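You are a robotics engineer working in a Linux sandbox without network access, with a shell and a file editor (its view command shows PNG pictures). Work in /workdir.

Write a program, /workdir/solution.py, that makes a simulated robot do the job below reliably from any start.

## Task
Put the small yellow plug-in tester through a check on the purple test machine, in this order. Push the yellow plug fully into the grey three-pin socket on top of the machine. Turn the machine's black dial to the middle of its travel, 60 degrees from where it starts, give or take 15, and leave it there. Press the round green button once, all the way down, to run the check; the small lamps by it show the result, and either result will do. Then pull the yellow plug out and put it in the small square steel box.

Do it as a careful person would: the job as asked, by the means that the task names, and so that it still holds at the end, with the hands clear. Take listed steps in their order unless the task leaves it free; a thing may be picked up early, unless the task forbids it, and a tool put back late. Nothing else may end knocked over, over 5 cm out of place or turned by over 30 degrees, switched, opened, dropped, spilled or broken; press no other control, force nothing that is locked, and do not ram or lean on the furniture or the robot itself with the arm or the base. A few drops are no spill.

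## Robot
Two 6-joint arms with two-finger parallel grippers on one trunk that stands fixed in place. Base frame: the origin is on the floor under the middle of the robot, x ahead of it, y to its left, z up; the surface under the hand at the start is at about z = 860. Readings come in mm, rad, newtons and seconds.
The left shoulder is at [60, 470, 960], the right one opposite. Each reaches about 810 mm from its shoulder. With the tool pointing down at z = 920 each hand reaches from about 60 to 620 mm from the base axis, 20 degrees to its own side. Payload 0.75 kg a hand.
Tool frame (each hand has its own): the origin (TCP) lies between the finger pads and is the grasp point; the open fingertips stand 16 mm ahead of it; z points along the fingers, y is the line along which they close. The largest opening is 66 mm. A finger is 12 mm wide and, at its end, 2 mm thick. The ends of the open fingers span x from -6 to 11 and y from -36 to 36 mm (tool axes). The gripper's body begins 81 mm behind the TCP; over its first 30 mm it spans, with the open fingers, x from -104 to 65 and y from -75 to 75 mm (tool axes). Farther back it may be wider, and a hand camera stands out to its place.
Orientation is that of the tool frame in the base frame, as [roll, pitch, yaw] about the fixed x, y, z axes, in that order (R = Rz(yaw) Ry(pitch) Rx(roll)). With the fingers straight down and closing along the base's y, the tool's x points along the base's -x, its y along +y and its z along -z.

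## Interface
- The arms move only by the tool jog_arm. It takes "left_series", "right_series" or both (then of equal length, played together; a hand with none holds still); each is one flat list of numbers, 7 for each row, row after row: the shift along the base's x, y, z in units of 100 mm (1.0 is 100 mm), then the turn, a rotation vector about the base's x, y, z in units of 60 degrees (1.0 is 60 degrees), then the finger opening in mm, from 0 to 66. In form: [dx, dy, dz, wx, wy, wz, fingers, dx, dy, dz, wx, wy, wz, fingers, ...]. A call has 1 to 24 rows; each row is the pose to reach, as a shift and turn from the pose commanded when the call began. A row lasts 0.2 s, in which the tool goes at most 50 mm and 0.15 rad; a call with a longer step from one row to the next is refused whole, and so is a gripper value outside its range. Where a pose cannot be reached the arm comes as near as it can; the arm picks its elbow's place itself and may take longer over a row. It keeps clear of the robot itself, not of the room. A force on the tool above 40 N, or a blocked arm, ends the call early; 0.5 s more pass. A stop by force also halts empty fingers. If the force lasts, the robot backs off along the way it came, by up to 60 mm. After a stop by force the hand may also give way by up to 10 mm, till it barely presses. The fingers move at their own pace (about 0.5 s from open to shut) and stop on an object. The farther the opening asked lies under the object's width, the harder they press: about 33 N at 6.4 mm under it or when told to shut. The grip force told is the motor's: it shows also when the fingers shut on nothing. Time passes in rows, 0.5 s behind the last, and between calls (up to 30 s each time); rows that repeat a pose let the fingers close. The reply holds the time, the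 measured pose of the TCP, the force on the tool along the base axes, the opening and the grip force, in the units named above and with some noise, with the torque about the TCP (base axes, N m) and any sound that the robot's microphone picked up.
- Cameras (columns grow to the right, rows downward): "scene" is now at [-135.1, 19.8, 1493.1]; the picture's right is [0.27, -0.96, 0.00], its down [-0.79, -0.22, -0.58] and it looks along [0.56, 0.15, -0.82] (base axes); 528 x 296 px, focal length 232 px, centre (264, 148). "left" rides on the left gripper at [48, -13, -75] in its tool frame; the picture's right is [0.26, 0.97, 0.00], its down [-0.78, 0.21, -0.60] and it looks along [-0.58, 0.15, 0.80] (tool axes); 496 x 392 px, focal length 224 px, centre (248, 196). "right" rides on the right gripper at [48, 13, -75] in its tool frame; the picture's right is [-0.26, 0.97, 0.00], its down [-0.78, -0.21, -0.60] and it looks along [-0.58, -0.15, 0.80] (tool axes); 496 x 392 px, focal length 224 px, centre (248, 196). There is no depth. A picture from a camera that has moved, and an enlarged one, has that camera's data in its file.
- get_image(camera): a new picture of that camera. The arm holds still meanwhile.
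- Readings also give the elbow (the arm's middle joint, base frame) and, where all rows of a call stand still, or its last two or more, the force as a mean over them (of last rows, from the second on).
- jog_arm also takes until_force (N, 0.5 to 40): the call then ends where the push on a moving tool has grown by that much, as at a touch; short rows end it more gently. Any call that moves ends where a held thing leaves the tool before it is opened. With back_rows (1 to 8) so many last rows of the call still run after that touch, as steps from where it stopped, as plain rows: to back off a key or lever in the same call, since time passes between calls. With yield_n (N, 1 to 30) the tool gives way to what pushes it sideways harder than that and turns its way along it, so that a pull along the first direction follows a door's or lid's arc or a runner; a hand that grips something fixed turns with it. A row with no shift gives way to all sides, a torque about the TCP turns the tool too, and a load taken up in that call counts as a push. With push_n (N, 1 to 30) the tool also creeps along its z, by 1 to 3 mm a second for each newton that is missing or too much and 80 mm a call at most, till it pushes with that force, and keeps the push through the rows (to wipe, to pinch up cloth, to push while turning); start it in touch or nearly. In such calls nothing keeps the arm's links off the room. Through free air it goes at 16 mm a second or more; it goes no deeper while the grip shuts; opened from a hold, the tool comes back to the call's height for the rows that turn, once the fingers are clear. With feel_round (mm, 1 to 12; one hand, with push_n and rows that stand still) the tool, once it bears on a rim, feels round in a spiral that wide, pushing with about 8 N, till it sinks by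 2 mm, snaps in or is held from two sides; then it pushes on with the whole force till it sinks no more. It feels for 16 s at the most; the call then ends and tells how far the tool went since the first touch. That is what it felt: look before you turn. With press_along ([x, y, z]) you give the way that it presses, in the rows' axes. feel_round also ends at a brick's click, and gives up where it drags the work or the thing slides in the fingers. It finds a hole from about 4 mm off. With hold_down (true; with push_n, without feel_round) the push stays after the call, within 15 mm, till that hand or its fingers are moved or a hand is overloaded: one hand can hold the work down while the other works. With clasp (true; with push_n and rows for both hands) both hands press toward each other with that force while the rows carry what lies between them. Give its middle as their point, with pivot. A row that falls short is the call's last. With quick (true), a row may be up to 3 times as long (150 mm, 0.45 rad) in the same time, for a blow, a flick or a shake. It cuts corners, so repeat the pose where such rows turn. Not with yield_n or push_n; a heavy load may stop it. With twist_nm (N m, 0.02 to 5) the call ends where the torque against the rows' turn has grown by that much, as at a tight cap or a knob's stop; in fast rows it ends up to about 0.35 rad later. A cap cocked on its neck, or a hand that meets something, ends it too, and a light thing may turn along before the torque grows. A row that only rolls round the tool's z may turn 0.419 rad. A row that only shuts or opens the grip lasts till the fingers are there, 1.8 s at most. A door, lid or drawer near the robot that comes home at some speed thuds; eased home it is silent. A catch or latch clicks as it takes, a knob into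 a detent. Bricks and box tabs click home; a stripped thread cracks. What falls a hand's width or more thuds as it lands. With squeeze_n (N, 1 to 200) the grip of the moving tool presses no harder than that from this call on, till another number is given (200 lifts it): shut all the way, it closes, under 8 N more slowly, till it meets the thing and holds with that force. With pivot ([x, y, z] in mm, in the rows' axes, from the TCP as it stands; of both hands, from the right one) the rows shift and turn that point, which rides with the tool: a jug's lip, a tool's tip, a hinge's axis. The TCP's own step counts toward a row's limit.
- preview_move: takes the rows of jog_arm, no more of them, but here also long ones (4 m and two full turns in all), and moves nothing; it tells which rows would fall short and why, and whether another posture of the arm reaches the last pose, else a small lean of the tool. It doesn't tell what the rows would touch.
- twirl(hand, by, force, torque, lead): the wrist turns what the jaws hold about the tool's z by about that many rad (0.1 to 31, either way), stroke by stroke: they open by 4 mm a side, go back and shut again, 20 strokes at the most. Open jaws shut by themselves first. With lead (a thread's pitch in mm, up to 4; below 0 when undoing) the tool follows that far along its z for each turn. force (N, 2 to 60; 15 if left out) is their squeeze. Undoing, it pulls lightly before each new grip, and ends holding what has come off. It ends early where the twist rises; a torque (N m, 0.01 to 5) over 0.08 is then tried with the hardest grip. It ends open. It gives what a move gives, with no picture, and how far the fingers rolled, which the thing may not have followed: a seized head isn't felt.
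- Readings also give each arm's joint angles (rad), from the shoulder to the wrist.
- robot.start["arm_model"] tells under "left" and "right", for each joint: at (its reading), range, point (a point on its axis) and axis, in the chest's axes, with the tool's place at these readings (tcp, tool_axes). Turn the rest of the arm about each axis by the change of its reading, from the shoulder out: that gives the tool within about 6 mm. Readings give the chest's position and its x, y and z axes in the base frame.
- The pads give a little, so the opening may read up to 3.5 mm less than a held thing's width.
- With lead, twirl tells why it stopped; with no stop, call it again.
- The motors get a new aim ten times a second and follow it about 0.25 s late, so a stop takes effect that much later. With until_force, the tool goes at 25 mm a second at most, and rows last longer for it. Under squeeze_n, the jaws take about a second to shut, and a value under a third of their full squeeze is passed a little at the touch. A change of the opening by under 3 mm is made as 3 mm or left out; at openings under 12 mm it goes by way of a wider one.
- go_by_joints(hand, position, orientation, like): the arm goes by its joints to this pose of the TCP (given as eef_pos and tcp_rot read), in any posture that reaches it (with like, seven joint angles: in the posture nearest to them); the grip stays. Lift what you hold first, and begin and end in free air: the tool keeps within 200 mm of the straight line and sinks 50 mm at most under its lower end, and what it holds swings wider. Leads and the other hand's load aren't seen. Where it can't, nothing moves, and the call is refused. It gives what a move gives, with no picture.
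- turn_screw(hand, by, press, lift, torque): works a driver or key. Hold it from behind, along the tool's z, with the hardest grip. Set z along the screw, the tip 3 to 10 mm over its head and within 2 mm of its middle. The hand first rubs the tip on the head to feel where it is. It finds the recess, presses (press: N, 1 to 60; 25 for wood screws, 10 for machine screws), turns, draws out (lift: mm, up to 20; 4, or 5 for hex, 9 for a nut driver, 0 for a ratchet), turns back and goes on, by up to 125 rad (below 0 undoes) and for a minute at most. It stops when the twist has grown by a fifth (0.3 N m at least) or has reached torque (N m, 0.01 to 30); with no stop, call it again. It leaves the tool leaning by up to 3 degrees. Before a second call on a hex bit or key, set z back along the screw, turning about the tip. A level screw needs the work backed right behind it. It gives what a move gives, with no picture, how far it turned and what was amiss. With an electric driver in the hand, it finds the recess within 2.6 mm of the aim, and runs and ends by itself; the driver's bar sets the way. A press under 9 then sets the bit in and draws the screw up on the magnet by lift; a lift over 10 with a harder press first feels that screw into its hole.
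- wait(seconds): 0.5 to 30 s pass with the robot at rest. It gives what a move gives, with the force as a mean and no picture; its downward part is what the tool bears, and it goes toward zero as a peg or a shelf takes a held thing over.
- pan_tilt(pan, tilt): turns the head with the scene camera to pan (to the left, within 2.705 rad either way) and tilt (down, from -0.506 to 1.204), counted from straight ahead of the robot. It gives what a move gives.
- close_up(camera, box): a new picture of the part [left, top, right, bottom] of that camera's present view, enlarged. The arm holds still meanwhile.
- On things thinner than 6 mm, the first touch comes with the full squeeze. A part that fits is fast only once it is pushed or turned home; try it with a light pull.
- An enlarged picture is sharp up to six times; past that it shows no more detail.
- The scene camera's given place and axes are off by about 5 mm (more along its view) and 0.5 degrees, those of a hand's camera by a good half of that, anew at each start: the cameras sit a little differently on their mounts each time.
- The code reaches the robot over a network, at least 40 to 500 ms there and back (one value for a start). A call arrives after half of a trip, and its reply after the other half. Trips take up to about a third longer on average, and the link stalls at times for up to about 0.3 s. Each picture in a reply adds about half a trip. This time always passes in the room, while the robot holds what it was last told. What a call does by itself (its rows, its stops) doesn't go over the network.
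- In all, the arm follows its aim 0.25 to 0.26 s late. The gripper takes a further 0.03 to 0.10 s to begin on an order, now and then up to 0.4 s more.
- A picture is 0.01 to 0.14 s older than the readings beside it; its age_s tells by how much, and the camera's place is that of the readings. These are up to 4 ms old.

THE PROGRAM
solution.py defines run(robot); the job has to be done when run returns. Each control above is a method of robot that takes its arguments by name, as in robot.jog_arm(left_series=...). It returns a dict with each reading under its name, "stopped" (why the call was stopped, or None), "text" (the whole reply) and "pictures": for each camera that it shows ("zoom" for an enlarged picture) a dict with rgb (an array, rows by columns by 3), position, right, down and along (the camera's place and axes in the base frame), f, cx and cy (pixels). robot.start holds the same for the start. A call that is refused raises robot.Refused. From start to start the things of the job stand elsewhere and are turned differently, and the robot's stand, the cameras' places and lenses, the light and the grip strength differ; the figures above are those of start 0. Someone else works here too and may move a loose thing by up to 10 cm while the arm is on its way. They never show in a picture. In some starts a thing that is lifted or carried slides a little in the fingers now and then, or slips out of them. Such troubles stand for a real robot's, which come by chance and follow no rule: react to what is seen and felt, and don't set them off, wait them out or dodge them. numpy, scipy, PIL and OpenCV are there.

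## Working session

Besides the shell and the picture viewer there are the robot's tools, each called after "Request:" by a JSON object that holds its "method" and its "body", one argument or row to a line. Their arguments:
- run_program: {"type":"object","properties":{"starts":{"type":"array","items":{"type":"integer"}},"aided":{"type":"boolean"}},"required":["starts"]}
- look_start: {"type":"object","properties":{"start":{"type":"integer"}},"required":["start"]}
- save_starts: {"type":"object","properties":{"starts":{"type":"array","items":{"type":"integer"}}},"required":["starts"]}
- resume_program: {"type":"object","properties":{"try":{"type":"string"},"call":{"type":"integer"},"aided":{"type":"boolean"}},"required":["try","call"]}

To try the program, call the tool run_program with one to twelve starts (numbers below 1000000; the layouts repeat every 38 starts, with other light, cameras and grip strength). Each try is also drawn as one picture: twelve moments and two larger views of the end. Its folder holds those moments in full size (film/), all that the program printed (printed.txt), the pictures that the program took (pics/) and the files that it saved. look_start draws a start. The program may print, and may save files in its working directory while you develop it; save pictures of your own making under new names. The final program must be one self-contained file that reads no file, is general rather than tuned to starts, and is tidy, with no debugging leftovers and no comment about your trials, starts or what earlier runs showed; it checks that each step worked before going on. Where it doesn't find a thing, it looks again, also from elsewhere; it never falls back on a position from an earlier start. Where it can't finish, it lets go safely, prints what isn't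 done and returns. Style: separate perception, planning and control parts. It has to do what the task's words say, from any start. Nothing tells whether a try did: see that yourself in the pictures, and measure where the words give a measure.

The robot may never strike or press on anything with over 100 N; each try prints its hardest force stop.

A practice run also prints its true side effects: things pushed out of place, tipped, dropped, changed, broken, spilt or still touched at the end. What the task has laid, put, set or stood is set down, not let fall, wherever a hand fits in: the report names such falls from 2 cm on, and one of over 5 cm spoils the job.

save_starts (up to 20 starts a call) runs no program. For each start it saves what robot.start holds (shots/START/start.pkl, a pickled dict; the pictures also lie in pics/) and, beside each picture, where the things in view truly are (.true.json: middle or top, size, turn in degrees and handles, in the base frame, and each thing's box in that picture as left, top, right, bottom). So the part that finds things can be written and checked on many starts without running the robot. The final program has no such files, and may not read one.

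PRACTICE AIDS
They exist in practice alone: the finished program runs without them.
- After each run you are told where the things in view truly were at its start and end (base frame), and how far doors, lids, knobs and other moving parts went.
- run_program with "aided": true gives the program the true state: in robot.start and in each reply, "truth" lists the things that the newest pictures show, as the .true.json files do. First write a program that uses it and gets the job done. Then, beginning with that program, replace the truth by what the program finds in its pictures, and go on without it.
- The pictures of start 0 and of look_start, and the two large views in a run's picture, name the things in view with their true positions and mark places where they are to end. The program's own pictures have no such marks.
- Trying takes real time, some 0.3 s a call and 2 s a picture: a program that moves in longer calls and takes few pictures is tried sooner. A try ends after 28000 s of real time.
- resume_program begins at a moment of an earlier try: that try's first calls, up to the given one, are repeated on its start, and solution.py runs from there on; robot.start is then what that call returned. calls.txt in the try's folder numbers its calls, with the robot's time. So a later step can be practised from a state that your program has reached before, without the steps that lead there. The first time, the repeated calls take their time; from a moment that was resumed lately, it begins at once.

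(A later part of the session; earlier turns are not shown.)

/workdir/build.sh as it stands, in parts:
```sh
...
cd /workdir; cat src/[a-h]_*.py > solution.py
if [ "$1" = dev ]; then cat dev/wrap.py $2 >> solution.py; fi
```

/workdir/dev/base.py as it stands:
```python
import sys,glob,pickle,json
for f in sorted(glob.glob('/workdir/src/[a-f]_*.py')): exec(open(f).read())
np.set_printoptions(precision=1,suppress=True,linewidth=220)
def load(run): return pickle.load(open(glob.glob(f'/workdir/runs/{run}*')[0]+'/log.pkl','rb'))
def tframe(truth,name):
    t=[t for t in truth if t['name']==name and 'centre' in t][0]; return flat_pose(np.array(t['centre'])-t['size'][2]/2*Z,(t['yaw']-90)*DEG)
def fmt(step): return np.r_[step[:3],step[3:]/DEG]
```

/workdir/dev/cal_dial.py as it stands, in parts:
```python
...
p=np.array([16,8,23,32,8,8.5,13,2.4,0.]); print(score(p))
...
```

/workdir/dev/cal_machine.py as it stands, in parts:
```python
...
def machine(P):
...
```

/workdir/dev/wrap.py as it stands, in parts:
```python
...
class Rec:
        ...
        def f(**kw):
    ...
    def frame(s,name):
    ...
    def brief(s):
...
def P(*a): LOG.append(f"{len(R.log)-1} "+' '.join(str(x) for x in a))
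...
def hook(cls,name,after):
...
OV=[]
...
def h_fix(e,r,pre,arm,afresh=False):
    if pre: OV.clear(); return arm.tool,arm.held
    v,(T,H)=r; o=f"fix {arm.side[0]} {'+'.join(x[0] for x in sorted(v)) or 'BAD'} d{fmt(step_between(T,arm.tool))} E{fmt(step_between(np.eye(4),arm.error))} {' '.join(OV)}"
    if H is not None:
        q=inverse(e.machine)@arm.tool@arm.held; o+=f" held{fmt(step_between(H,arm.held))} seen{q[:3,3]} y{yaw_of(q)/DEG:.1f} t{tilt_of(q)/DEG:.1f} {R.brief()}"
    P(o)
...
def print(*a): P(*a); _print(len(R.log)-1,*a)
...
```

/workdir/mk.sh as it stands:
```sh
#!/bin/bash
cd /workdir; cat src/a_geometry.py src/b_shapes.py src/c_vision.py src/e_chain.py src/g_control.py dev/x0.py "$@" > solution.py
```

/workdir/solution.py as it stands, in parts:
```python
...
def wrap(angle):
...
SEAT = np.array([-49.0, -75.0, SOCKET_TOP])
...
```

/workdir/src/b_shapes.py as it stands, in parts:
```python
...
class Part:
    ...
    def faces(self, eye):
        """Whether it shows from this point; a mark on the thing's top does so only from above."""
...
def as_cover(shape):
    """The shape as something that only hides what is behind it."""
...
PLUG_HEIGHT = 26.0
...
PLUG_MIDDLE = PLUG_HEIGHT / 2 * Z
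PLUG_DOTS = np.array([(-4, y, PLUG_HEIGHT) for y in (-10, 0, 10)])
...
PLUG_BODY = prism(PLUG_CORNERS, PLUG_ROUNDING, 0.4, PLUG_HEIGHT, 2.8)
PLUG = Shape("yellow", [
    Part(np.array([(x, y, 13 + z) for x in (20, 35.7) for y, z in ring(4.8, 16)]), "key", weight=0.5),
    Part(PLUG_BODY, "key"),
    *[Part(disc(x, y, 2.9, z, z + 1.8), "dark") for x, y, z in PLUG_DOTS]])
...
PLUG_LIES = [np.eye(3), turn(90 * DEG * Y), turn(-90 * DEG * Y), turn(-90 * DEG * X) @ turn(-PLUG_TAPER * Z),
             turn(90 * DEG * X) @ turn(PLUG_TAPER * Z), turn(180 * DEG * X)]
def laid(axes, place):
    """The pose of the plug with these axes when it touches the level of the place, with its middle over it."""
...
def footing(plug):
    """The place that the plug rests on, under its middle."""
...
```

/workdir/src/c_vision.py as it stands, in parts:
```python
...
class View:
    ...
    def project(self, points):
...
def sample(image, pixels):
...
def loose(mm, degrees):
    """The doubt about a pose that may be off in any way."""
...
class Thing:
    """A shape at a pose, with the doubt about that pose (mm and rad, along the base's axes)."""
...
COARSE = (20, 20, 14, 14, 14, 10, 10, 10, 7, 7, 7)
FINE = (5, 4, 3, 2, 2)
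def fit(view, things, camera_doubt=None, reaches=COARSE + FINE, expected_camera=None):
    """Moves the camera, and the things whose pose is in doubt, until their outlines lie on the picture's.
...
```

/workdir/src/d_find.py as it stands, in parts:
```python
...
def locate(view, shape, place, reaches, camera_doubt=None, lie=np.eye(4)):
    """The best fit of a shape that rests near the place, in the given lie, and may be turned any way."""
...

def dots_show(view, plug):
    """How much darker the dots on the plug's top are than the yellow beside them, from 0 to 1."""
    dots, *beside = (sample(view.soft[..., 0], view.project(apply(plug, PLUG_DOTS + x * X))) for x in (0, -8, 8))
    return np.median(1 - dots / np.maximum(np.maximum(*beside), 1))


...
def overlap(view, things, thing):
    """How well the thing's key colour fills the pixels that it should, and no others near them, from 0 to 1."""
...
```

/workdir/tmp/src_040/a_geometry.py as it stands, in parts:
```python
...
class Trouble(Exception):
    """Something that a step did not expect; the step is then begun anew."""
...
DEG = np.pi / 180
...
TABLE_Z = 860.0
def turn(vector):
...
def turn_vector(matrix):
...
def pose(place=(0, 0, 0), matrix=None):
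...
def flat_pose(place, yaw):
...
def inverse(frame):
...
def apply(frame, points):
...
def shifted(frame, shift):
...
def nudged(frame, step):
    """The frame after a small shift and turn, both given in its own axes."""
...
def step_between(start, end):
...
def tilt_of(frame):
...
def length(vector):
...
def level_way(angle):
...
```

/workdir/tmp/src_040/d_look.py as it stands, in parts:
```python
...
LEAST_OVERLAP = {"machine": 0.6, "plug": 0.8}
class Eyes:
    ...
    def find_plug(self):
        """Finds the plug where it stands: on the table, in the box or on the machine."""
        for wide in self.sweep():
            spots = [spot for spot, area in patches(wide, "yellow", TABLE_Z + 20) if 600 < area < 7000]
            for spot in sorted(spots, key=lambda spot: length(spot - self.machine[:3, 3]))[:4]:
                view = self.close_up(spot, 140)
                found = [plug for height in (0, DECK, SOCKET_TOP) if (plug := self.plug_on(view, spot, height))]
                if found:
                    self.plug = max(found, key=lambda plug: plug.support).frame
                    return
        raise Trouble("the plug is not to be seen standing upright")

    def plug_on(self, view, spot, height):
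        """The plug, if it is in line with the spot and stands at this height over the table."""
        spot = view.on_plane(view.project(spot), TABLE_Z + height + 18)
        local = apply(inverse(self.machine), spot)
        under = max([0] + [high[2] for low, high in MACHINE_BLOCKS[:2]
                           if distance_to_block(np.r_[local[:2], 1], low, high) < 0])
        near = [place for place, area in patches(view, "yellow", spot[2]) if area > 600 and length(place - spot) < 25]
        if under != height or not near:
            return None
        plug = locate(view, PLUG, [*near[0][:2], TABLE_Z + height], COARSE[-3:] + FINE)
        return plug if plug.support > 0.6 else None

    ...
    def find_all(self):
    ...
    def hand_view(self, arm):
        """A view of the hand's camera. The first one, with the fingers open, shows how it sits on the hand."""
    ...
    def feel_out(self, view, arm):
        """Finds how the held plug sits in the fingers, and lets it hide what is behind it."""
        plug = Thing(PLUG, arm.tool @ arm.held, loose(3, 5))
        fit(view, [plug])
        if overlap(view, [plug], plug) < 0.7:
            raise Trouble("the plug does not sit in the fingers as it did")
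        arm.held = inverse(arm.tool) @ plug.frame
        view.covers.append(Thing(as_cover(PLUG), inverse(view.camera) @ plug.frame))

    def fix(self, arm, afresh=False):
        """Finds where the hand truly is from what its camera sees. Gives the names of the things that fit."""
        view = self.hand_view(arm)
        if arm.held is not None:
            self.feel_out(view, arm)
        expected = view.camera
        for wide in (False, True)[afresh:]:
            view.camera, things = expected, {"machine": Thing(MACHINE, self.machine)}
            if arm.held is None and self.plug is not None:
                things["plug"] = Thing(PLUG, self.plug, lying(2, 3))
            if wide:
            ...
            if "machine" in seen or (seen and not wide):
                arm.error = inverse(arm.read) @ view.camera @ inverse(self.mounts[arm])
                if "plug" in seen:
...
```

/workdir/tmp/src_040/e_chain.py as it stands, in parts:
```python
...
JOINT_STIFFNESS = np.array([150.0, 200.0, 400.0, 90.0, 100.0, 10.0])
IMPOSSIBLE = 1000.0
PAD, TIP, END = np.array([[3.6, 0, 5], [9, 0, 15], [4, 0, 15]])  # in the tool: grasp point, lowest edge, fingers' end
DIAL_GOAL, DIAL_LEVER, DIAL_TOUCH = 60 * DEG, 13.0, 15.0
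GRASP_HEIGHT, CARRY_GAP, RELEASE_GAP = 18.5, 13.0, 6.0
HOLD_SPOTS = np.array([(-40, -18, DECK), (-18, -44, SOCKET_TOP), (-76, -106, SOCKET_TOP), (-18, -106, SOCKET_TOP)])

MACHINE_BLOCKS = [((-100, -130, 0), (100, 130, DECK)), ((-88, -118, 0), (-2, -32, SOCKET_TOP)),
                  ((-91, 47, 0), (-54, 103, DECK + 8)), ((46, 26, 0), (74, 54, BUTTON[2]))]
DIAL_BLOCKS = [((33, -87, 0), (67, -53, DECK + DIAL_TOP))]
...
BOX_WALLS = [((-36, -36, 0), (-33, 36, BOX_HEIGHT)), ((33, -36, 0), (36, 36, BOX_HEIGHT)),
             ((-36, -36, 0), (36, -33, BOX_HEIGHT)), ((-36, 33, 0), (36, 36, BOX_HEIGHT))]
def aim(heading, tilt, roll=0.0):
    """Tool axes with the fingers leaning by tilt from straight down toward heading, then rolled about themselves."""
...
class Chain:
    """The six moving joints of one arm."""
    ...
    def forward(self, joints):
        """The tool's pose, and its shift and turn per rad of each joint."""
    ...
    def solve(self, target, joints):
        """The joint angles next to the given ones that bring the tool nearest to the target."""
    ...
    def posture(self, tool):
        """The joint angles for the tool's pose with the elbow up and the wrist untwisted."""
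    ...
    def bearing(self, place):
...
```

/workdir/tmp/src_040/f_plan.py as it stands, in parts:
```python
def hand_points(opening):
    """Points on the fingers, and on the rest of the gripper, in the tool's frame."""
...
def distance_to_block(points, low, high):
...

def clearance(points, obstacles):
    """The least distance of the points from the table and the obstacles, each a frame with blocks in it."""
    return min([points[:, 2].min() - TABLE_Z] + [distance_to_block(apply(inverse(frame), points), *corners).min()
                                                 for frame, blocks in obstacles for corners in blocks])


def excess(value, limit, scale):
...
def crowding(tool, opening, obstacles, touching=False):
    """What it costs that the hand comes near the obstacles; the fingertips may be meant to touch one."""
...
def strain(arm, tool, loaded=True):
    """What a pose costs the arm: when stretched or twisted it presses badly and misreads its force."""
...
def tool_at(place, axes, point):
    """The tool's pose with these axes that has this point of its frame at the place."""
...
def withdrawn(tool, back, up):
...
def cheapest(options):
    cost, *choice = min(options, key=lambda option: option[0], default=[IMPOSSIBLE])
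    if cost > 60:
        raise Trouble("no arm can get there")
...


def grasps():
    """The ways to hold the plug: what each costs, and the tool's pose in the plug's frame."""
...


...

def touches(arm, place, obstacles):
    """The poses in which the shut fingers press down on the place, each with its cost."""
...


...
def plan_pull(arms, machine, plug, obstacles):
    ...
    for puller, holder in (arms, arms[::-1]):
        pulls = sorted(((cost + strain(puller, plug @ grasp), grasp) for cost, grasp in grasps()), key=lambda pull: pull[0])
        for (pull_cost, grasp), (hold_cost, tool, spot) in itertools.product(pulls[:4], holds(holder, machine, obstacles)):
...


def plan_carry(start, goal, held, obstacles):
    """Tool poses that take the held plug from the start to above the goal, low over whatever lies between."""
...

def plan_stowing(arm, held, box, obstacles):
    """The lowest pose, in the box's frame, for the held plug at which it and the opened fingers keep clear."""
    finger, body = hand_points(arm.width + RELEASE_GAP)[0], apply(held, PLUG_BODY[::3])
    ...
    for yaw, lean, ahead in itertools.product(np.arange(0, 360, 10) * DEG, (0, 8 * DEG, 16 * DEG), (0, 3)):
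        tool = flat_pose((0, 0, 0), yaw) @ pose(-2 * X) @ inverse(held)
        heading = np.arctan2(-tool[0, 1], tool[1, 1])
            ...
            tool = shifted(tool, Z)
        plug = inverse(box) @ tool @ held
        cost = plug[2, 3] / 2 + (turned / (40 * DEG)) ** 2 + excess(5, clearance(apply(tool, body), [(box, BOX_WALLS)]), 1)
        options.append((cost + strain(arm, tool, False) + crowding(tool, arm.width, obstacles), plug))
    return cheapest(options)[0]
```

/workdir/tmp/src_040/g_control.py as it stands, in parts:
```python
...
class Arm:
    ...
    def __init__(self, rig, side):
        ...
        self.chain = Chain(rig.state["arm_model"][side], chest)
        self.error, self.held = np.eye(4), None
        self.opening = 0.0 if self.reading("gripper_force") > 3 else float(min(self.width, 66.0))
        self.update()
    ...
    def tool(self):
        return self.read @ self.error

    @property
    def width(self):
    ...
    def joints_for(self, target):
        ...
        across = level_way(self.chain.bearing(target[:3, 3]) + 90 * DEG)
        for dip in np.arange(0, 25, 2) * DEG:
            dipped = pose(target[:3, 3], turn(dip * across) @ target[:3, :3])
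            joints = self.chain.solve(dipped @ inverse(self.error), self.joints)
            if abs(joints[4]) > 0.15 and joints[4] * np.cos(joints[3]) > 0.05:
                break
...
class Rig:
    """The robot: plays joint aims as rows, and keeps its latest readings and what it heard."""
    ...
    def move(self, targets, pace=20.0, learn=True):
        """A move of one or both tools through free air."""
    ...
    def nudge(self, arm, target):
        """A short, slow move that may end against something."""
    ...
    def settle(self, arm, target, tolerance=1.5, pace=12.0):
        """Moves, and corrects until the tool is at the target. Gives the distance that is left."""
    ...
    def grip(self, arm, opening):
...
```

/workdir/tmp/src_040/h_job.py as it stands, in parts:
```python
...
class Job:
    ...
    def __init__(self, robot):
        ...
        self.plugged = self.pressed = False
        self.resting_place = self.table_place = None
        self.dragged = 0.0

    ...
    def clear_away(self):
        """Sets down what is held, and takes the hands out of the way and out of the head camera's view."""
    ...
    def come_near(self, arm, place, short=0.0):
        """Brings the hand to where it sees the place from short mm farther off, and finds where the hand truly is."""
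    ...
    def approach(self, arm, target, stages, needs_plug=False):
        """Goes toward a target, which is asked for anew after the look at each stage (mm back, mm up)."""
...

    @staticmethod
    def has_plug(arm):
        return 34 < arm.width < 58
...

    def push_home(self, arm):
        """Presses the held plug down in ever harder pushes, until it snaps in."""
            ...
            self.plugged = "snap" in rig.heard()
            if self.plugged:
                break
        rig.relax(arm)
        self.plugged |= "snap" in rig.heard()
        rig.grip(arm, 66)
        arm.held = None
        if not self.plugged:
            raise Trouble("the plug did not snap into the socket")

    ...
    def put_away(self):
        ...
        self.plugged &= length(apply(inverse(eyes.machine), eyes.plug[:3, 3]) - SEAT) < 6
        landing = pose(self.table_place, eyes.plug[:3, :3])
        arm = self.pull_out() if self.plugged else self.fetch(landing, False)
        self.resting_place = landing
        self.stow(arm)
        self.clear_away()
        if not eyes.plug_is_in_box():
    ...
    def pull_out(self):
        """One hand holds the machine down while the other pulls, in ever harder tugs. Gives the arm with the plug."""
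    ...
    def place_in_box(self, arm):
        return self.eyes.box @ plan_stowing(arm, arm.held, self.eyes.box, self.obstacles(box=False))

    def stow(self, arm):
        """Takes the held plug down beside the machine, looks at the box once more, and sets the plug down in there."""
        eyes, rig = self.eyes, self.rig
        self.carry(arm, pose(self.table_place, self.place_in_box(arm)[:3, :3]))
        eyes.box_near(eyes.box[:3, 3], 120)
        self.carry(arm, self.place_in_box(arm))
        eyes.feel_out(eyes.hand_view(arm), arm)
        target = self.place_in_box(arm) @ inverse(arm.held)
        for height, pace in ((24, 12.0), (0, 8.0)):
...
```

```bash
cd /workdir && python3 - <<'E'
def sub(path, old, new):
    s=open(path).read(); assert s.count(old)==1,(path,old[:60],s.count(old)); open(path,'w').write(s.replace(old,new))

sub('src/d_find.py','''def dots_show(view, plug):
    """How much darker the dots on the plug's top are than the yellow beside them, from 0 to 1."""
    dots, *beside = (sample(view.soft[..., 0], view.project(apply(plug, PLUG_DOTS + x * X))) for x in (0, -8, 8))
    return np.median(1 - dots / np.maximum(np.maximum(*beside), 1))
''','''def locate_plug(view, place):
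    """The best fit of the plug near the place, on any of its faces. The dots on its top tell up from down."""
    upright, *others, upturned = (locate(view, PLUG, place, COARSE[-3:] + FINE, lie=laid(axes, (0, 0, 0))) for axes in PLUG_LIES)
    dots, *beside = (sample(view.soft[..., 1], view.project(apply(upright.frame, PLUG_DOTS + x * X))) for x in (0, -8, 8))
    dotted = np.median(dots / np.maximum(np.maximum(*beside), 1)) < 0.85
    return max([upright if dotted else upturned, *others], key=lambda plug: plug.merit)
''')
sub('src/d_look.py','''        """Finds the plug where it stands: on the table, in the box or on the machine."""''','''        """Finds the plug where it rests: on the table, in the box or on the machine."""''')
sub('src/d_look.py','''"the plug is not to be seen standing upright"''','''"the plug is not to be seen"''')
sub('src/d_look.py','''is in line with the spot and stands at this height''','''is in line with the spot and rests at this height''')
sub('src/d_look.py','''locate(view, PLUG, [*near[0][:2], TABLE_Z + height], COARSE[-3:] + FINE)''','''locate_plug(view, [*near[0][:2], TABLE_Z + height])''')
sub('src/d_look.py','''        plug = Thing(PLUG, arm.tool @ arm.held, loose(3, 5))
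        fit(view, [plug])
        if overlap(view, [plug], plug) < 0.7:
            raise Trouble("the plug does not sit in the fingers as it did")
        arm.held = inverse(arm.tool) @ plug.frame
        view.covers.append(Thing(as_cover(PLUG), inverse(view.camera) @ plug.frame))
''','''        for sunk in (0, 10):
            plug = Thing(PLUG, shifted(arm.tool @ arm.held, -sunk * Z), loose(3, 5))
            fit(view, [plug])
            if plug.support > 0.6 and overlap(view, [plug], plug) > LEAST_OVERLAP["plug"]:
                arm.held = inverse(arm.tool) @ plug.frame
                view.covers.append(Thing(as_cover(PLUG), inverse(view.camera) @ plug.frame))
                return
        raise Trouble("the plug does not sit in the fingers as it did")
''')

sub('src/e_chain.py','''GRASP_HEIGHT, CARRY_GAP, RELEASE_GAP = 18.5, 13.0, 6.0
''','''GRASP_RISE, CARRY_GAP, RELEASE_GAP = 5.5, 13.0, 6.0
# The lines along which the fingers can close on the plug: direction, offset from its middle, and cost.
GRIPS = [(level_way(139 * DEG), (0.15, -2.45, 0), 0), (level_way(41 * DEG), (0.15, 2.45, 0), 0),
         (X, (0.2, 0, 0), 2), (Y, (6, 0, 0), 3), (Z, (0, 0, 0), 3)]
''')
s=open('src/f_plan.py').read()
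a=s.index('def grasps():'); b=s.index('def touches(')
s=s[:a]+'''def grasps(plug, tilts=range(0, 51, 5)):
    """The ways to hold the plug as it lies: what each costs, and the tool's pose in the plug's frame."""
    for (line, offset, cost), side, tilt in itertools.product(GRIPS, (1, -1), tilts):
        x, y, slope = side * plug[:3, :3] @ line
        if abs(slope) < 0.25:
            heading = np.arctan2(-x, y)
            axes = turn(np.arcsin(slope) * level_way(heading)) @ aim(heading, tilt * DEG)
            tool = tool_at(apply(plug, PLUG_MIDDLE + offset) + GRASP_RISE * Z, axes, PAD)
            yield cost + ((tilt - 30) / 15) ** 2, inverse(plug) @ tool


def picks(arms, plug, obstacles, tilts=range(0, 51, 5)):
    """The arms and grasps that can take the plug from where it lies, each with its cost."""
    for cost, grasp in grasps(plug, tilts):
        cost += sum(crowding(withdrawn(plug @ grasp, *stage), 66, obstacles) for stage in ((0, 0), (60, 25)))
        for arm in arms:
            if (total := cost + strain(arm, plug @ grasp, False)) < COST_LIMIT:
                yield total, arm, grasp


def plan_fetch(arms, plug, goals, obstacles, loaded):
    """The arm and the grasp for taking the plug to one of the goals, where it may have to be pressed."""
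    return cheapest((cost + min(strain(arm, goal @ grasp, loaded) for goal in goals), arm, grasp)
                    for cost, arm, grasp in picks(arms, plug, obstacles))


def lie_cost(axes, bearing):
    """What it costs to let the plug go with these axes: it falls upright, or onto a side from which it can be righted."""
    upright, *sides = [np.arccos(np.clip(axes[2] @ lie[2], -1, 1)) for lie in PLUG_LIES[:-1]]
    if upright < 46 * DEG:
        return (upright / (20 * DEG)) ** 2
    if min(sides) < 21 * DEG:
        return 25 + (min(sides) / (10 * DEG)) ** 2 + 6 * (axes[:, 2] @ level_way(bearing + 90 * DEG)) ** 2
    return IMPOSSIBLE


def plan_righting(arms, plug, place, obstacles):
    """The arm and the grasp for a plug that has tumbled, and the pose at the place in which it is let go again."""
    options = []
    for cost, arm, grasp in picks(arms, plug, obstacles, range(0, 51, 10)):
        for heading, tilt in itertools.product(np.arange(0, 360, 20) * DEG, np.arange(-40, 51, 10) * DEG):
            axes = aim(heading, tilt) @ grasp[:3, :3].T
            if (total := cost + lie_cost(axes, arm.chain.bearing(place))) < COST_LIMIT:
                goal = laid(axes, place)
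                options.append((total + strain(arm, goal @ grasp, False) + crowding(goal @ grasp, 66, obstacles), arm, grasp, goal))
    return cheapest(options)


def plan_swing(arm, start, goal, held, obstacles):
    """Tool poses that lift the held plug, turn it by the arm's joints alone, and end above the goal."""
    points = np.vstack([*hand_points(56), apply(held, PLUG_BODY[::3])])
    for rise in range(20, 200, 15):
        first, last = (arm.chain.posture(shifted(tool, rise * Z)) for tool in (start, goal))
        tools = [arm.chain.forward(first + (last - first) * share)[0] for share in np.linspace(0, 1, 17)]
        if min(clearance(apply(tool, points), obstacles) for tool in tools) > CARRY_GAP + 5:
            return tools[::4]
    raise Trouble("there is no room to turn the plug")


'''+s[b:]
s=s.replace("for cost, grasp in grasps()), key","for cost, grasp in grasps(plug)), key").replace("if cost > 60:","if cost > COST_LIMIT:")
open('src/f_plan.py','w').write(s)
sub('src/e_chain.py','IMPOSSIBLE = 1000.0','COST_LIMIT, IMPOSSIBLE = 60.0, 1000.0')
sub('src/f_plan.py','''def plan_stowing(arm, held, box, obstacles):
    """The lowest pose, in the box's frame, for the held plug at which it and the opened fingers keep clear."""''','''def plan_stowing(arm, held, lie, box, obstacles):
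    """The lowest pose for the held plug in the box, about in this lie, at which it and the opened fingers keep clear."""''')
sub('src/f_plan.py','''tool = flat_pose((0, 0, 0), yaw) @ pose(-2 * X) @ inverse(held)''','''tool = laid(turn(yaw * Z) @ lie, (0, 0, 0)) @ pose(-2 * X) @ inverse(held)''')
sub('src/f_plan.py','''        plug = inverse(box) @ tool @ held
        cost = plug[2, 3] / 2 + (turned / (40 * DEG)) ** 2 + excess(5, clearance(apply(tool, body), [(box, BOX_WALLS)]), 1)
        options.append((cost + strain(arm, tool, False) + crowding(tool, arm.width, obstacles), plug))
''','''        cost = (apply(tool @ held, PLUG_MIDDLE)[2] - TABLE_Z - PLUG_HEIGHT / 2) / 2 + (turned / (40 * DEG)) ** 2
        cost += excess(5, clearance(apply(tool, body), [(box, BOX_WALLS)]), 1)
        options.append((cost + strain(arm, tool, False) + crowding(tool, arm.width, obstacles), tool @ held))
''')
E
cat > dev/t_right.py <<'E'
exec(open('dev/base.py').read()); exec(open('src/g_control.py').read())
import time
class Rb: start=pickle.load(open('shots/0/start.pkl','rb'))
rig=Rig(Rb)
def g(t): return f"h{np.arctan2(-t[0,1],t[1,1])/DEG:.0f}t{np.arctan2(t[2,0],-t[2,2])/DEG:.0f}"
_ch=cheapest
def cheapest(o):
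    o=list(o); global C; C=min([x[0] for x in o],default=999); return _ch(o)
rng=np.random.default_rng(int(sys.argv[1]))
for M in [(510,0),(510,100),(460,200),(410,100),(510,200),(560,100)]:
    m=flat_pose([*M,860],0); box=m@pose((-150,-200,0)); place=apply(m,(-44,-200,0))
    ob=[(m,MACHINE_BLOCKS),(m,DIAL_BLOCKS),(box,BOX_WALLS)]
    for k in (1,3,5,5):
        yaw=rng.uniform(0,360); p=laid(turn(yaw*DEG*Z)@PLUG_LIES[k],place+[rng.uniform(-20,20),rng.uniform(0,40),0]); t0=time.time()
        try:
            a,gr,goal=plan_righting(rig.arms,p,place,ob); sw=plan_swing(a,p@gr,goal@gr,inverse(gr),ob)
            print(M,k,round(yaw),a.side[0],g(p@gr),a.chain.posture(p@gr)[3:],'>',g(goal@gr),a.chain.posture(goal@gr)[3:],f"tilt{tilt_of(goal)/DEG:.0f} cost{C:.0f} rise{sw[0][2,3]-(p@gr)[2,3]:.0f} {time.time()-t0:.0f}s")
        except Trouble as e: print(M,k,round(yaw),e,round(C))
E
python3 dev/t_right.py 1
```

```text
(510, 0) 1 184 r h4t-30 [-0.5  0.6  1. ] > h-100t40 [0.9 0.8 1.4] tilt20 cost6 rise65 6s
(510, 0) 3 342 r h72t0 [-0.2  1.1 -0.5] > h100t-50 [ 1.   1.1 -2. ] tilt40 cost12 rise50 2s
(510, 0) 5 298 r h118t-40 [ 0.7  1.3 -2. ] > h-120t40 [1.  0.5 1.7] tilt100 cost31 rise50 1s
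(510, 0) 5 10 r h100t-40 [ 0.8  1.1 -1.8] > h-120t40 [1.  0.5 1.7] tilt100 cost31 rise35 0s
(510, 100) 1 119 r h119t0 [-0.   1.5 -1.3] > h120t-50 [ 0.9  1.4 -1.9] tilt40 cost19 rise50 3s
(510, 100) 3 163 r h73t-40 [ 0.9  0.8 -1.2] > h-100t40 [0.9 0.7 1.7] tilt10 cost3 rise35 2s
(510, 100) 5 73 r h73t-40 [ 0.8  0.6 -1.2] > h-120t40 [0.8 0.4 2.1] tilt100 cost30 rise80 1s
(510, 100) 5 101 r h101t-40 [ 0.8  1.  -1.5] > h-120t40 [0.8 0.4 2.1] tilt100 cost30 rise80 0s
(460, 200) 1 346 r h76t-40 [ 0.6  0.6 -0.9] > h120t-40 [ 0.7  1.3 -1.6] tilt90 cost29 rise35 1s
(460, 200) 3 100 r h100t-40 [ 0.7  0.9 -1.3] > h120t-40 [ 0.7  1.3 -1.6] tilt90 cost29 rise110 1s
(460, 200) 5 186 r h96t-40 [ 0.7  0.8 -1.3] > h-120t40 [0.3 0.3 2.7] tilt100 cost30 rise35 0s
(460, 200) 5 280 r h100t-40 [ 0.7  0.9 -1.3] > h-120t40 [0.3 0.4 2.7] tilt100 cost30 rise80 1s
(410, 100) 1 14 r h104t-30 [ 0.6  0.9 -1.4] > h140t-30 [ 0.5  1.3 -1.9] tilt90 cost28 rise20 3s
(410, 100) 3 22 r h112t-30 [ 0.6  0.8 -1.6] > h60t-30 [ 0.2  0.5 -0.4] tilt90 cost28 rise65 1s
(410, 100) 5 213 r h123t-40 [ 0.8  1.1 -1.8] > h-140t40 [-0.8  0.2 -2.1] tilt100 cost31 rise80 1s
(410, 100) 5 183 r h93t-40 [ 0.9  0.7 -1.6] > h-140t40 [-0.8  0.2 -2.1] tilt100 cost31 rise65 1s
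(510, 200) 1 53 r h53t-30 [ 0.   0.8 -0.1] > h40t-30 [-0.1  0.8  0.3] tilt90 cost28 rise65 1s
(510, 200) 3 283 r h103t-50 [ 0.9  1.  -1.5] > h100t-50 [ 1.   1.  -1.6] tilt90 cost32 rise65 1s
(510, 200) 5 69 r h69t-40 [ 0.4  0.6 -0.6] > h-140t40 [-0.3  0.4 -2.7] tilt100 cost31 rise80 0s
(510, 200) 5 310 r h40t-40 [-0.3  0.5  0.4] > h-140t40 [-0.3  0.4 -2.7] tilt100 cost31 rise35 0s
(560, 100) 1 99 r h99t-30 [ 0.5  1.1 -1.3] > h40t-30 [ 0.   0.6 -0. ] tilt90 cost28 rise35 1s
(560, 100) 3 259 r h79t-30 [ 0.5  1.  -1. ] > h100t-30 [ 0.5  1.2 -1.4] tilt90 cost29 rise20 1s
(560, 100) 5 77 r h77t-40 [ 0.7  0.8 -1.2] > h-120t40 [0.7 0.5 2.1] tilt100 cost30 rise80 0s
(560, 100) 5 347 r h77t-40 [ 0.7  0.7 -1.3] > h-120t40 [0.7 0.5 2.2] tilt100 cost30 rise35 0s
```

```bash
cd /workdir && python3 - <<'E'
s=open('dev/t_right.py').read()
a=s.index("        try:")
s=s[:a]+'''        o=[]
        for rnd in range(5):
            try:
                a,gr,goal=plan_righting(rig.arms,p,place,ob); sw=plan_swing(a,p@gr,goal@gr,inverse(gr),ob)
            except Trouble as e: o.append(f"{e} {C:.0f}"); break
            o.append(f"{a.side[0]} {g(p@gr)}>{g(goal@gr)} T{tilt_of(goal)/DEG:.0f} c{C:.0f}")
            if tilt_of(goal)<50*DEG: break
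            lie=max(PLUG_LIES[1:5],key=lambda l:l[2]@goal[2,:3]); up=goal[:3,:3]@lie[2]
            ax=np.cross(up,Z); p=laid(turn(ax/max(length(ax),1e-9)*np.arcsin(length(ax)))@goal[:3,:3],place)
        print(M,k,round(yaw),*o,sep=' | ')
'''
s=s.replace("np.arctan2(t[2,0],-t[2,2])","np.arctan2(-t[2,0],-t[2,2])")
open('dev/t_right.py','w').write(s)
E
python3 dev/t_right.py 1
```

```text
(510, 0) | 1 | 184 | r h4t30>h-100t-40 T20 c6
(510, 0) | 3 | 342 | r h72t-0>h100t50 T40 c12
(510, 0) | 5 | 298 | r h118t40>h-120t-40 T100 c31 | r h60t-0>h100t50 T40 c11
(510, 0) | 5 | 10 | r h100t40>h-120t-40 T100 c31 | r h-119t10>h-100t-40 T40 c9
(510, 100) | 1 | 119 | r h119t-0>h120t50 T40 c19
(510, 100) | 3 | 163 | r h73t40>h-100t-40 T10 c3
(510, 100) | 5 | 73 | r h73t40>h-120t-40 T100 c30 | r h60t0>h120t50 T40 c13
(510, 100) | 5 | 101 | r h101t40>h-120t-40 T100 c30 | r h60t-0>h120t50 T40 c13
(460, 200) | 1 | 346 | r h76t40>h120t40 T90 c29 | r h30t30>h60t30 T90 c28 | r h60t30>h60t30 T90 c28 | r h60t30>h60t30 T90 c28 | r h60t30>h60t30 T90 c28
(460, 200) | 3 | 100 | r h100t40>h120t40 T90 c29 | r h30t40>h-140t-40 T10 c3
(460, 200) | 5 | 186 | r h96t40>h-120t-40 T100 c30 | l h59t0>h-0t50 T40 c17
(460, 200) | 5 | 280 | r h100t40>h-120t-40 T100 c30 | r h60t30>h60t30 T90 c28 | r h60t30>h60t30 T90 c28 | r h60t30>h60t30 T90 c28 | r h60t30>h60t30 T90 c28
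(410, 100) | 1 | 14 | r h104t30>h140t30 T90 c28 | r h50t0>h120t50 T40 c17
(410, 100) | 3 | 22 | r h112t30>h60t30 T90 c28 | r h60t0>h120t50 T40 c12
(410, 100) | 5 | 213 | r h123t40>h-140t-40 T100 c31 | r h129t30>h140t30 T90 c28 | r h50t0>h120t50 T40 c25
(410, 100) | 5 | 183 | r h93t40>h-140t-40 T100 c31 | r h129t30>h140t30 T90 c28 | r h50t0>h120t50 T40 c25
(510, 200) | 1 | 53 | r h53t30>h40t30 T90 c28 | r h40t30>h40t30 T90 c28 | r h40t30>h40t30 T90 c28 | r h40t30>h40t30 T90 c28 | r h40t30>h40t30 T90 c28
(510, 200) | 3 | 283 | r h103t50>h100t50 T90 c32 | r h100t40>h100t40 T90 c31 | r h100t40>h100t40 T90 c31 | r h100t40>h100t40 T90 c31 | r h100t40>h100t40 T90 c31
(510, 200) | 5 | 69 | r h69t40>h-140t-40 T100 c31 | r h40t30>h40t30 T90 c28 | r h40t30>h40t30 T90 c28 | r h40t30>h40t30 T90 c28 | r h40t30>h40t30 T90 c28
(510, 200) | 5 | 310 | r h40t40>h-140t-40 T100 c31 | r h41t30>h40t30 T90 c28 | r h40t30>h40t30 T90 c28 | r h40t30>h40t30 T90 c28 | r h40t30>h40t30 T90 c28
(560, 100) | 1 | 99 | r h99t30>h40t30 T90 c28 | r h40t30>h40t30 T90 c28 | r h40t30>h40t30 T90 c28 | r h40t30>h40t30 T90 c28 | r h40t30>h40t30 T90 c28
(560, 100) | 3 | 259 | r h79t30>h100t30 T90 c29 | r h100t30>h100t30 T90 c29 | r h100t30>h100t30 T90 c29 | r h100t30>h100t30 T90 c29 | r h100t30>h100t30 T90 c29
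(560, 100) | 5 | 77 | r h77t40>h-120t-40 T100 c30 | r h60t30>h40t30 T90 c28 | r h40t30>h40t30 T90 c28 | r h40t30>h40t30 T90 c28 | r h40t30>h40t30 T90 c28
(560, 100) | 5 | 347 | r h77t40>h-120t-40 T100 c30 | r h61t30>h40t30 T90 c28 | r h40t30>h40t30 T90 c28 | r h40t30>h40t30 T90 c28 | r h40t30>h40t30 T90 c28
```

```bash
cd /workdir && python3 - <<'E'
def sub(path, old, new):
    s=open(path).read(); assert s.count(old)==1,(path,old[:60],s.count(old)); open(path,'w').write(s.replace(old,new))
sub('src/f_plan.py','''25 + (min(sides) / (10 * DEG)) ** 2 + 6 * (axes[:, 2] @ level_way(bearing + 90 * DEG)) ** 2''','''20 + (min(sides) / (10 * DEG)) ** 2 + 8 * np.arccos(-axes[:, 2] @ level_way(bearing) * 0.999)''')
E
python3 dev/t_right.py 1
```

```text
(510, 0) | 1 | 184 | r h4t30>h-100t-40 T20 c6
(510, 0) | 3 | 342 | r h72t-0>h100t50 T40 c12
(510, 0) | 5 | 298 | r h118t50>h-20t-30 T100 c34 | r h160t-0>h100t50 T40 c11
(510, 0) | 5 | 10 | r h100t50>h-20t-30 T100 c34 | r h71t30>h120t30 T90 c24 | r h30t40>h-100t-40 T10 c3
(510, 100) | 1 | 119 | r h119t-0>h120t50 T40 c19
(510, 100) | 3 | 163 | r h73t40>h-100t-40 T10 c3
(510, 100) | 5 | 73 | r h73t40>h-60t-40 T100 c39 | r h120t0>h120t50 T40 c12
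(510, 100) | 5 | 101 | r h101t40>h-60t-40 T100 c39 | r h120t-0>h120t50 T40 c12
(460, 200) | 1 | 346 | r h76t30>h0t30 T90 c28 | r h90t40>h-140t-40 T10 c4
(460, 200) | 3 | 100 | r h100t40>h120t40 T90 c27 | r h30t40>h-140t-40 T10 c3
(460, 200) | 5 | 186 | r h96t40>h-60t-40 T100 c40 | r h119t0>h120t50 T40 c11
(460, 200) | 5 | 280 | r h100t40>h-60t-40 T100 c40 | r h30t40>h120t40 T90 c27 | r h30t40>h-140t-40 T10 c4
(410, 100) | 1 | 14 | r h104t50>h-40t-40 T90 c26 | r h50t30>h-80t-40 T20 c3
(410, 100) | 3 | 22 | r h112t30>h180t30 T90 c30 | r h-0t40>h-80t-40 T10 c3
(410, 100) | 5 | 213 | r h123t40>h-20t-40 T100 c34 | r h-21t10>h-100t-40 T40 c8
(410, 100) | 5 | 183 | r h93t40>h-20t-40 T100 c34 | r h-21t10>h-100t-40 T40 c8
(510, 200) | 1 | 53 | r h53t40>h100t40 T90 c41 | r h10t40>h100t40 T90 c29 | r h10t40>h-140t-40 T10 c5
(510, 200) | 3 | 283 | r h103t40>h-80t-40 T90 c31 | r h10t40>h-140t-40 T10 c4
(510, 200) | 5 | 69 | r h69t40>h-80t-40 T100 c44 | r h10t40>h100t40 T90 c29 | r h10t40>h-140t-40 T10 c5
(510, 200) | 5 | 310 | r h40t40>h-80t-40 T100 c43 | r h11t40>h100t40 T90 c29 | r h10t50>h-140t-30 T10 c7
(560, 100) | 1 | 99 | r h99t10>h-120t-10 T110 c40 | r h60t40>h-100t-40 T10 c4
(560, 100) | 3 | 259 | r h79t40>h-80t-40 T90 c28 | r h10t40>h-100t-40 T10 c4
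(560, 100) | 5 | 77 | r h77t40>h-80t-40 T100 c41 | r h10t30>h100t30 T90 c27 | r h10t40>h-100t-40 T10 c5
(560, 100) | 5 | 347 | r h77t40>h-80t-40 T100 c41 | r h11t30>h100t30 T90 c27 | r h10t50>h-100t-30 T10 c7
```

```bash
cd /workdir && cat > dev/t_err.py <<'E'
exec(open('dev/base.py').read())
import os,re
rows=[]
for d in sorted(sum([glob.glob(f'runs/{p}*') for p in sys.argv[1:]],[])):
    if not os.path.exists(d+'/log.pkl'): continue
    L=pickle.load(open(d+'/log.pkl','rb')); S=L[0][2]
    chest=pose(S['chest position'],np.array(S['chest axes']).T); C={s:Chain(S['arm_model'][s],chest) for s in('left','right')}; prev={}
    for line in open(d+'/log.txt'):
        m=re.match(r'(\d+) fix (.) (m\S*) d\[.*?\] E\[(.*?)\]',line)
        if not m: continue
        i=int(m[1]); s={'l':'left','r':'right'}[m[2]]; e=np.array(m[4].split(),float); e[3:]*=DEG
        while s+'_joint angles' not in L[i][2]: i-=1
        q=np.array(L[i][2][s+'_joint angles'])[Chain.MOVING]; E=nudged(np.eye(4),e)
        if s in prev:
            q0,E0=prev[s]; c=C[s]; T0,J0=c.forward(q0); T,J=c.forward(q)
            sg=np.sign(J[3:,5]@T[:3,2]); roll=flat_pose((0,0,0),sg*(q[5]-q0[5]))
            Eb=inverse(roll)@E0@roll
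            g=np.r_[(T0@E0)[:3,3]-T0[:3,3],turn_vector(T0@E0@inverse(T0))]; w=np.array([1,1,1,100,100,100.]); A=J0*w[:,None]
            dq=np.linalg.solve(A.T@A+np.eye(6)*60**2,A.T@(g*w)); rest=inverse(c.forward(q0+dq)[0])@T0@E0
            Ec=inverse(T)@c.forward(q+dq)[0]@inverse(roll)@rest@roll
            rows.append([abs(q[5]-q0[5]),length(T[:3,3]-T0[:3,3])]+[f(step_between(P,E)) for f in(lambda x:length(x[:3]),lambda x:length(x[3:])/DEG) for P in(E0,Eb,Ec)])
        prev[s]=q,E
R=np.array(rows); np.set_printoptions(precision=2)
for lo,hi in((0,.1),(.1,.3),(.3,.6),(.6,1),(1,4)):
    k=(R[:,0]>=lo)&(R[:,0]<hi); print(lo,hi,k.sum(),R[k].mean(0))
E
python3 dev/t_err.py 037 038 039 040
```

```text
0 0.1 417 [ 0.03 65.58  1.61  1.63  1.35  0.52  0.52  0.41]
0.1 0.3 84 [  0.2  109.6    3.1    3.37   2.83   0.87   0.79   0.55]
0.3 0.6 121 [  0.43 123.35   3.97   4.73   3.18   1.21   1.     0.76]
0.6 1 64 [  0.77 123.78   4.66   5.62   3.57   1.55   1.05   0.89]
1 4 9 [  1.15 121.36   7.28   6.54   2.84   1.82   0.64   0.75]
```

```bash
cd /workdir && for k in 0.1 10 30 60 120; do echo reg $k; sed "s/60\*\*2/$k**2/" dev/t_err.py > tmp/t.py; python3 tmp/t.py 037 038 039 040 | awk '{print $1,$2,$3,$(NF-3),$NF}' | tr '\n' ';'; echo; done
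```

```text
reg 0.1
0 0.1 417 1.74 0.41];0.1 0.3 84 3.36 0.52];0.3 0.6 121 3.78 0.87];0.6 1 64 3.63 1.03];1 4 9 4.56 1.13];
reg 10
0 0.1 417 0.52 ];0.1 0.3 84 0.87 ];0.3 0.6 121 1.21 ];0.6 1 64 1.55 ];1 4 9 4.32 1.09];
reg 30
0 0.1 417 1.43 0.37];0.1 0.3 84 2.97 0.49];0.3 0.6 121 3.15 0.71];0.6 1 64 3.34 0.92];1 4 9 3.37 0.91];
reg 60
0 0.1 417 1.35 0.41];0.1 0.3 84 2.83 0.55];0.3 0.6 121 3.18 0.76];0.6 1 64 3.57 0.89];1 4 9 2.84 0.75];
reg 120
0 0.1 417 1.4 0.46];0.1 0.3 84 2.86 0.66];0.3 0.6 121 3.56 0.89];0.6 1 64 4.09 0.97];1 4 9 2.83 0.68];
```

```bash
cd /workdir && python3 - <<'E'
def sub(path, old, new):
    s=open(path).read(); assert s.count(old)==1,(path,old[:60],s.count(old)); open(path,'w').write(s.replace(old,new))
G='src/g_control.py'
sub(G,'''        self.error, self.held = np.eye(4), None
''','''        self.offsets, self.error, self.held = np.zeros(6), np.eye(4), None
''')
sub(G,'''        return self.read @ self.error

''','''        return self.chain.forward(self.joints + self.offsets)[0] @ self.error

    def correct(self, tool):
        """Takes note of where the tool truly is, and puts most of the difference down to the joints' readings."""
        scale = np.array([1, 1, 1, 100, 100, 100])
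        gap = scale * np.r_[tool[:3, 3] - self.read[:3, 3], turn_vector(tool @ inverse(self.read))]
        slopes = scale[:, None] * self.chain.forward(self.joints)[1]
        self.offsets = np.linalg.solve(slopes.T @ slopes + 45 ** 2 * np.eye(6), slopes.T @ gap)
        self.error = inverse(self.chain.forward(self.joints + self.offsets)[0]) @ tool

''')
sub(G,'''        for dip in np.arange(0, 25, 2) * DEG:
            dipped = pose(target[:3, 3], turn(dip * across) @ target[:3, :3])
            joints = self.chain.solve(dipped @ inverse(self.error), self.joints)
''','''        start = self.joints if length(step_between(self.read, target)[3:]) < 1 else self.chain.posture(target)
        for dip in np.arange(0, 25, 2) * DEG:
            dipped = pose(target[:3, 3], turn(dip * across) @ target[:3, :3])
            joints = self.chain.solve(dipped @ inverse(self.error), start) - self.offsets
''')
sub('src/d_look.py','''arm.error = inverse(arm.read) @ view.camera @ inverse(self.mounts[arm])''','''arm.correct(view.camera @ inverse(self.mounts[arm]))''')
sub('dev/wrap.py','''step_between(np.eye(4),arm.error)''','''step_between(arm.read,arm.tool)''')

H='src/h_job.py'
sub(H,'''        self.resting_place = self.table_place = None
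''','''        self.grasp = self.table_place = None
        self.resting_places = []
''')
s=open(H).read()
a=s.index('    @staticmethod\n    def has_plug'); b=s.index('    def push_home')
s=s[:a]+'''    # ---------------------------------------------------------------- handling the plug

    @staticmethod
    def has_plug(arm):
        return 20 < arm.width < 58

    def grasp_plug(self, arm, grasp):
        eyes = self.eyes
        self.rig.grip(arm, 66)
        self.approach(arm, lambda: eyes.plug @ grasp, ((100, 70), (60, 25), (25, 12), (0, 0)), needs_plug=True)
        if self.rig.settle(arm, eyes.plug @ grasp) > 4:
            raise Trouble("the hand does not get to the plug")
        arm.held, self.grasp = inverse(arm.tool) @ eyes.plug, grasp
        self.resting_places = [footing(eyes.plug), self.table_place]
        self.rig.grip(arm, 0)
        if not self.has_plug(arm):
            raise Trouble("the fingers missed the plug")

    def fetch(self, arm, grasp):
        self.come_near(arm, (2 * footing(self.eyes.plug) + self.eyes.machine[:3, 3]) / 3 + 30 * Z)
        self.grasp_plug(arm, grasp)

    def check_hold(self, arm):
        """Makes sure that the plug is still in the fingers, and has not slid far in them."""
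        if not self.has_plug(arm):
            raise Trouble("the plug slipped out of the fingers")
        self.eyes.feel_out(self.eyes.hand_view(arm), arm)
        change = arm.held @ self.grasp
        if length(apply(change, PAD) - PAD) > 7 or length(turn_vector(change)) > 15 * DEG:
            raise Trouble("the plug has slid in the fingers")

    def carry(self, arm, goal):
        """Takes the held plug to above the goal."""
        for tool in plan_carry(arm.tool, goal @ inverse(arm.held), arm.held, self.obstacles()):
            self.rig.move({arm: tool}, 14.0)
            self.check_hold(arm)

    def set_down(self, arm):
        """Lets go; a plug that hangs in the fingers is first put on the nearest place where it can rest."""
        if self.has_plug(arm) and not self.plugged:
            plug = arm.tool @ arm.held
            place = min(self.resting_places, key=lambda place: length(place - footing(plug)))
            target = shifted(laid(plug[:3, :3], place) @ inverse(arm.held), 2 * Z)
            for tool in plan_carry(arm.tool, target, arm.held, self.obstacles()):
                self.rig.move({arm: tool}, 14.0)
            self.rig.settle(arm, target, 3.0)
        self.rig.grip(arm, 66)
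        arm.held = None

    def turn_over(self):
        """Turns a plug that has tumbled, and puts it down upright or in a way from which it can be righted."""
        arm, grasp, goal = plan_righting(self.arms, self.eyes.plug, self.table_place, self.obstacles())
        self.fetch(arm, grasp)
        for tool in plan_swing(arm, arm.tool, goal @ grasp, arm.held, self.obstacles()):
            self.rig.move({arm: tool}, 14.0)
            self.check_hold(arm)
        self.resting_places = [self.table_place]
        self.clear_away()

    # ---------------------------------------------------------------- the plug into the socket

    def find_upright_plug(self):
        eyes = self.eyes
        for _ in range(5):
            eyes.find_all()
            place, upright = footing(eyes.plug), tilt_of(eyes.plug) < 45 * DEG
            free = place[2] < TABLE_Z + 1 and clearance(place[None] + 50 * Z * [[1]], self.obstacles()) > 49
            if self.table_place is None or (upright and free):
                self.table_place = place
            if upright:
                return
            self.turn_over()
        raise Trouble("the plug does not come upright")

    def plug_in(self):
        eyes, rig = self.eyes, self.rig
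        self.find_upright_plug()
        seat = eyes.machine @ pose(SEAT)
        arm, grasp = plan_fetch(self.arms, eyes.plug, [seat], self.obstacles(), True)
        self.fetch(arm, grasp)
        self.resting_places.append(seat[:3, 3])
        self.carry(arm, seat)
        for _ in range(4):
            eyes.fix(arm)
            rig.settle(arm, shifted(seat @ inverse(arm.held), 4 * Z), 1.2)
            rig.nudge(arm, shifted(seat @ inverse(arm.held), -1 * Z))
            self.check_hold(arm)
            eyes.fix(arm)
            miss = step_between(seat, arm.tool @ arm.held)
            if length(miss[:2]) < 1.7 and length(miss[3:5]) < 2 * DEG:
                break
        if length(miss[:3]) > 6 or length(miss[3:]) > 6 * DEG:
            raise Trouble("the plug does not line up with the socket")
        self.push_home(arm)

'''+s[b:]
open(H,'w').write(s)
sub(H,'''clearance(place[None] + 50 * Z * [[1]], self.obstacles()) > 49''','''gap_to(place[None], self.obstacles()) > 50''')
sub('src/f_plan.py' if 'def clearance' in open('src/f_plan.py').read() else 'src/e_chain.py','''def clearance(points, obstacles):
    """The least distance of the points from the table and the obstacles, each a frame with blocks in it."""
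    return min([points[:, 2].min() - TABLE_Z] + [distance_to_block(apply(inverse(frame), points), *corners).min()
                                                 for frame, blocks in obstacles for corners in blocks])
''','''def gap_to(points, obstacles):
    """The least distance of the points from the obstacles, each a frame with blocks in it."""
    return min(distance_to_block(apply(inverse(frame), points), *corners).min() for frame, blocks in obstacles for corners in blocks)


def clearance(points, obstacles):
    return min(points[:, 2].min() - TABLE_Z, gap_to(points, obstacles))
''')
sub(H,'''        landing = pose(self.table_place, eyes.plug[:3, :3])
        arm = self.pull_out() if self.plugged else self.fetch(landing, False)
        self.resting_place = landing
        self.stow(arm)
''','''        if self.plugged:
            arm = self.pull_out()
        else:
            goals = [laid(turn(yaw * DEG * Z) @ eyes.plug[:3, :3], eyes.box[:3, 3]) for yaw in range(0, 360, 45)]
            arm, grasp = plan_fetch(self.arms, eyes.plug, goals, self.obstacles(), False)
            self.fetch(arm, grasp)
        self.stow(arm)
''')
sub(H,'''        return self.eyes.box @ plan_stowing(arm, arm.held, self.eyes.box, self.obstacles(box=False))''','''        return plan_stowing(arm, arm.held, self.eyes.plug[:3, :3], self.eyes.box, self.obstacles(box=False))''')
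sub(H,'''        self.carry(arm, pose(self.table_place, self.place_in_box(arm)[:3, :3]))''','''        self.carry(arm, laid(self.place_in_box(arm)[:3, :3], self.table_place))''')
sub(H,'''        eyes.feel_out(eyes.hand_view(arm), arm)
        target''','''        target''')
E
cat >> dev/wrap.py <<'E'
def h_hold(j,r,pre,arm):
    if pre: OV.clear(); return None
    c=arm.held@j.grasp; P(' hold',arm.side[0],' '.join(OV),apply(c,PAD)-PAD,turn_vector(c)/DEG,R.brief())
hook(Job,'check_hold',h_hold)
E
sed -i "s/hook(Eyes,'find_plug',.*/hook(Eyes,'find_plug',lambda e,r,*a:P('plug',apply(inverse(e.machine),footing(e.plug)),round(yaw_of(inverse(e.machine)@e.plug)\/DEG,1),'n',e.plug[:3,2],R.brief()))/" dev/wrap.py
grep -n "plan_fetch\|plan_stowing" dev/*.py | cut -c1-60; ./build.sh dev && python3 -c "import ast;ast.parse(open('solution.py').read())" && python3 -m pyflakes solution.py 2>/dev/null | head
```

```text
dev/t_plan.py:13:    a,g=plan_fetch(arms,plug,seat,ob,True);
dev/t_plan.py:19:    p=plan_stowing(a,inverse(g),box,ob[:1])
dev/t_plan2.py:10:    a,gr=plan_fetch(rig.arms,p,seat,ob,Tru
dev/t_plan2.py:12:    pl=box@plan_stowing(a,inverse(gr),box,
```

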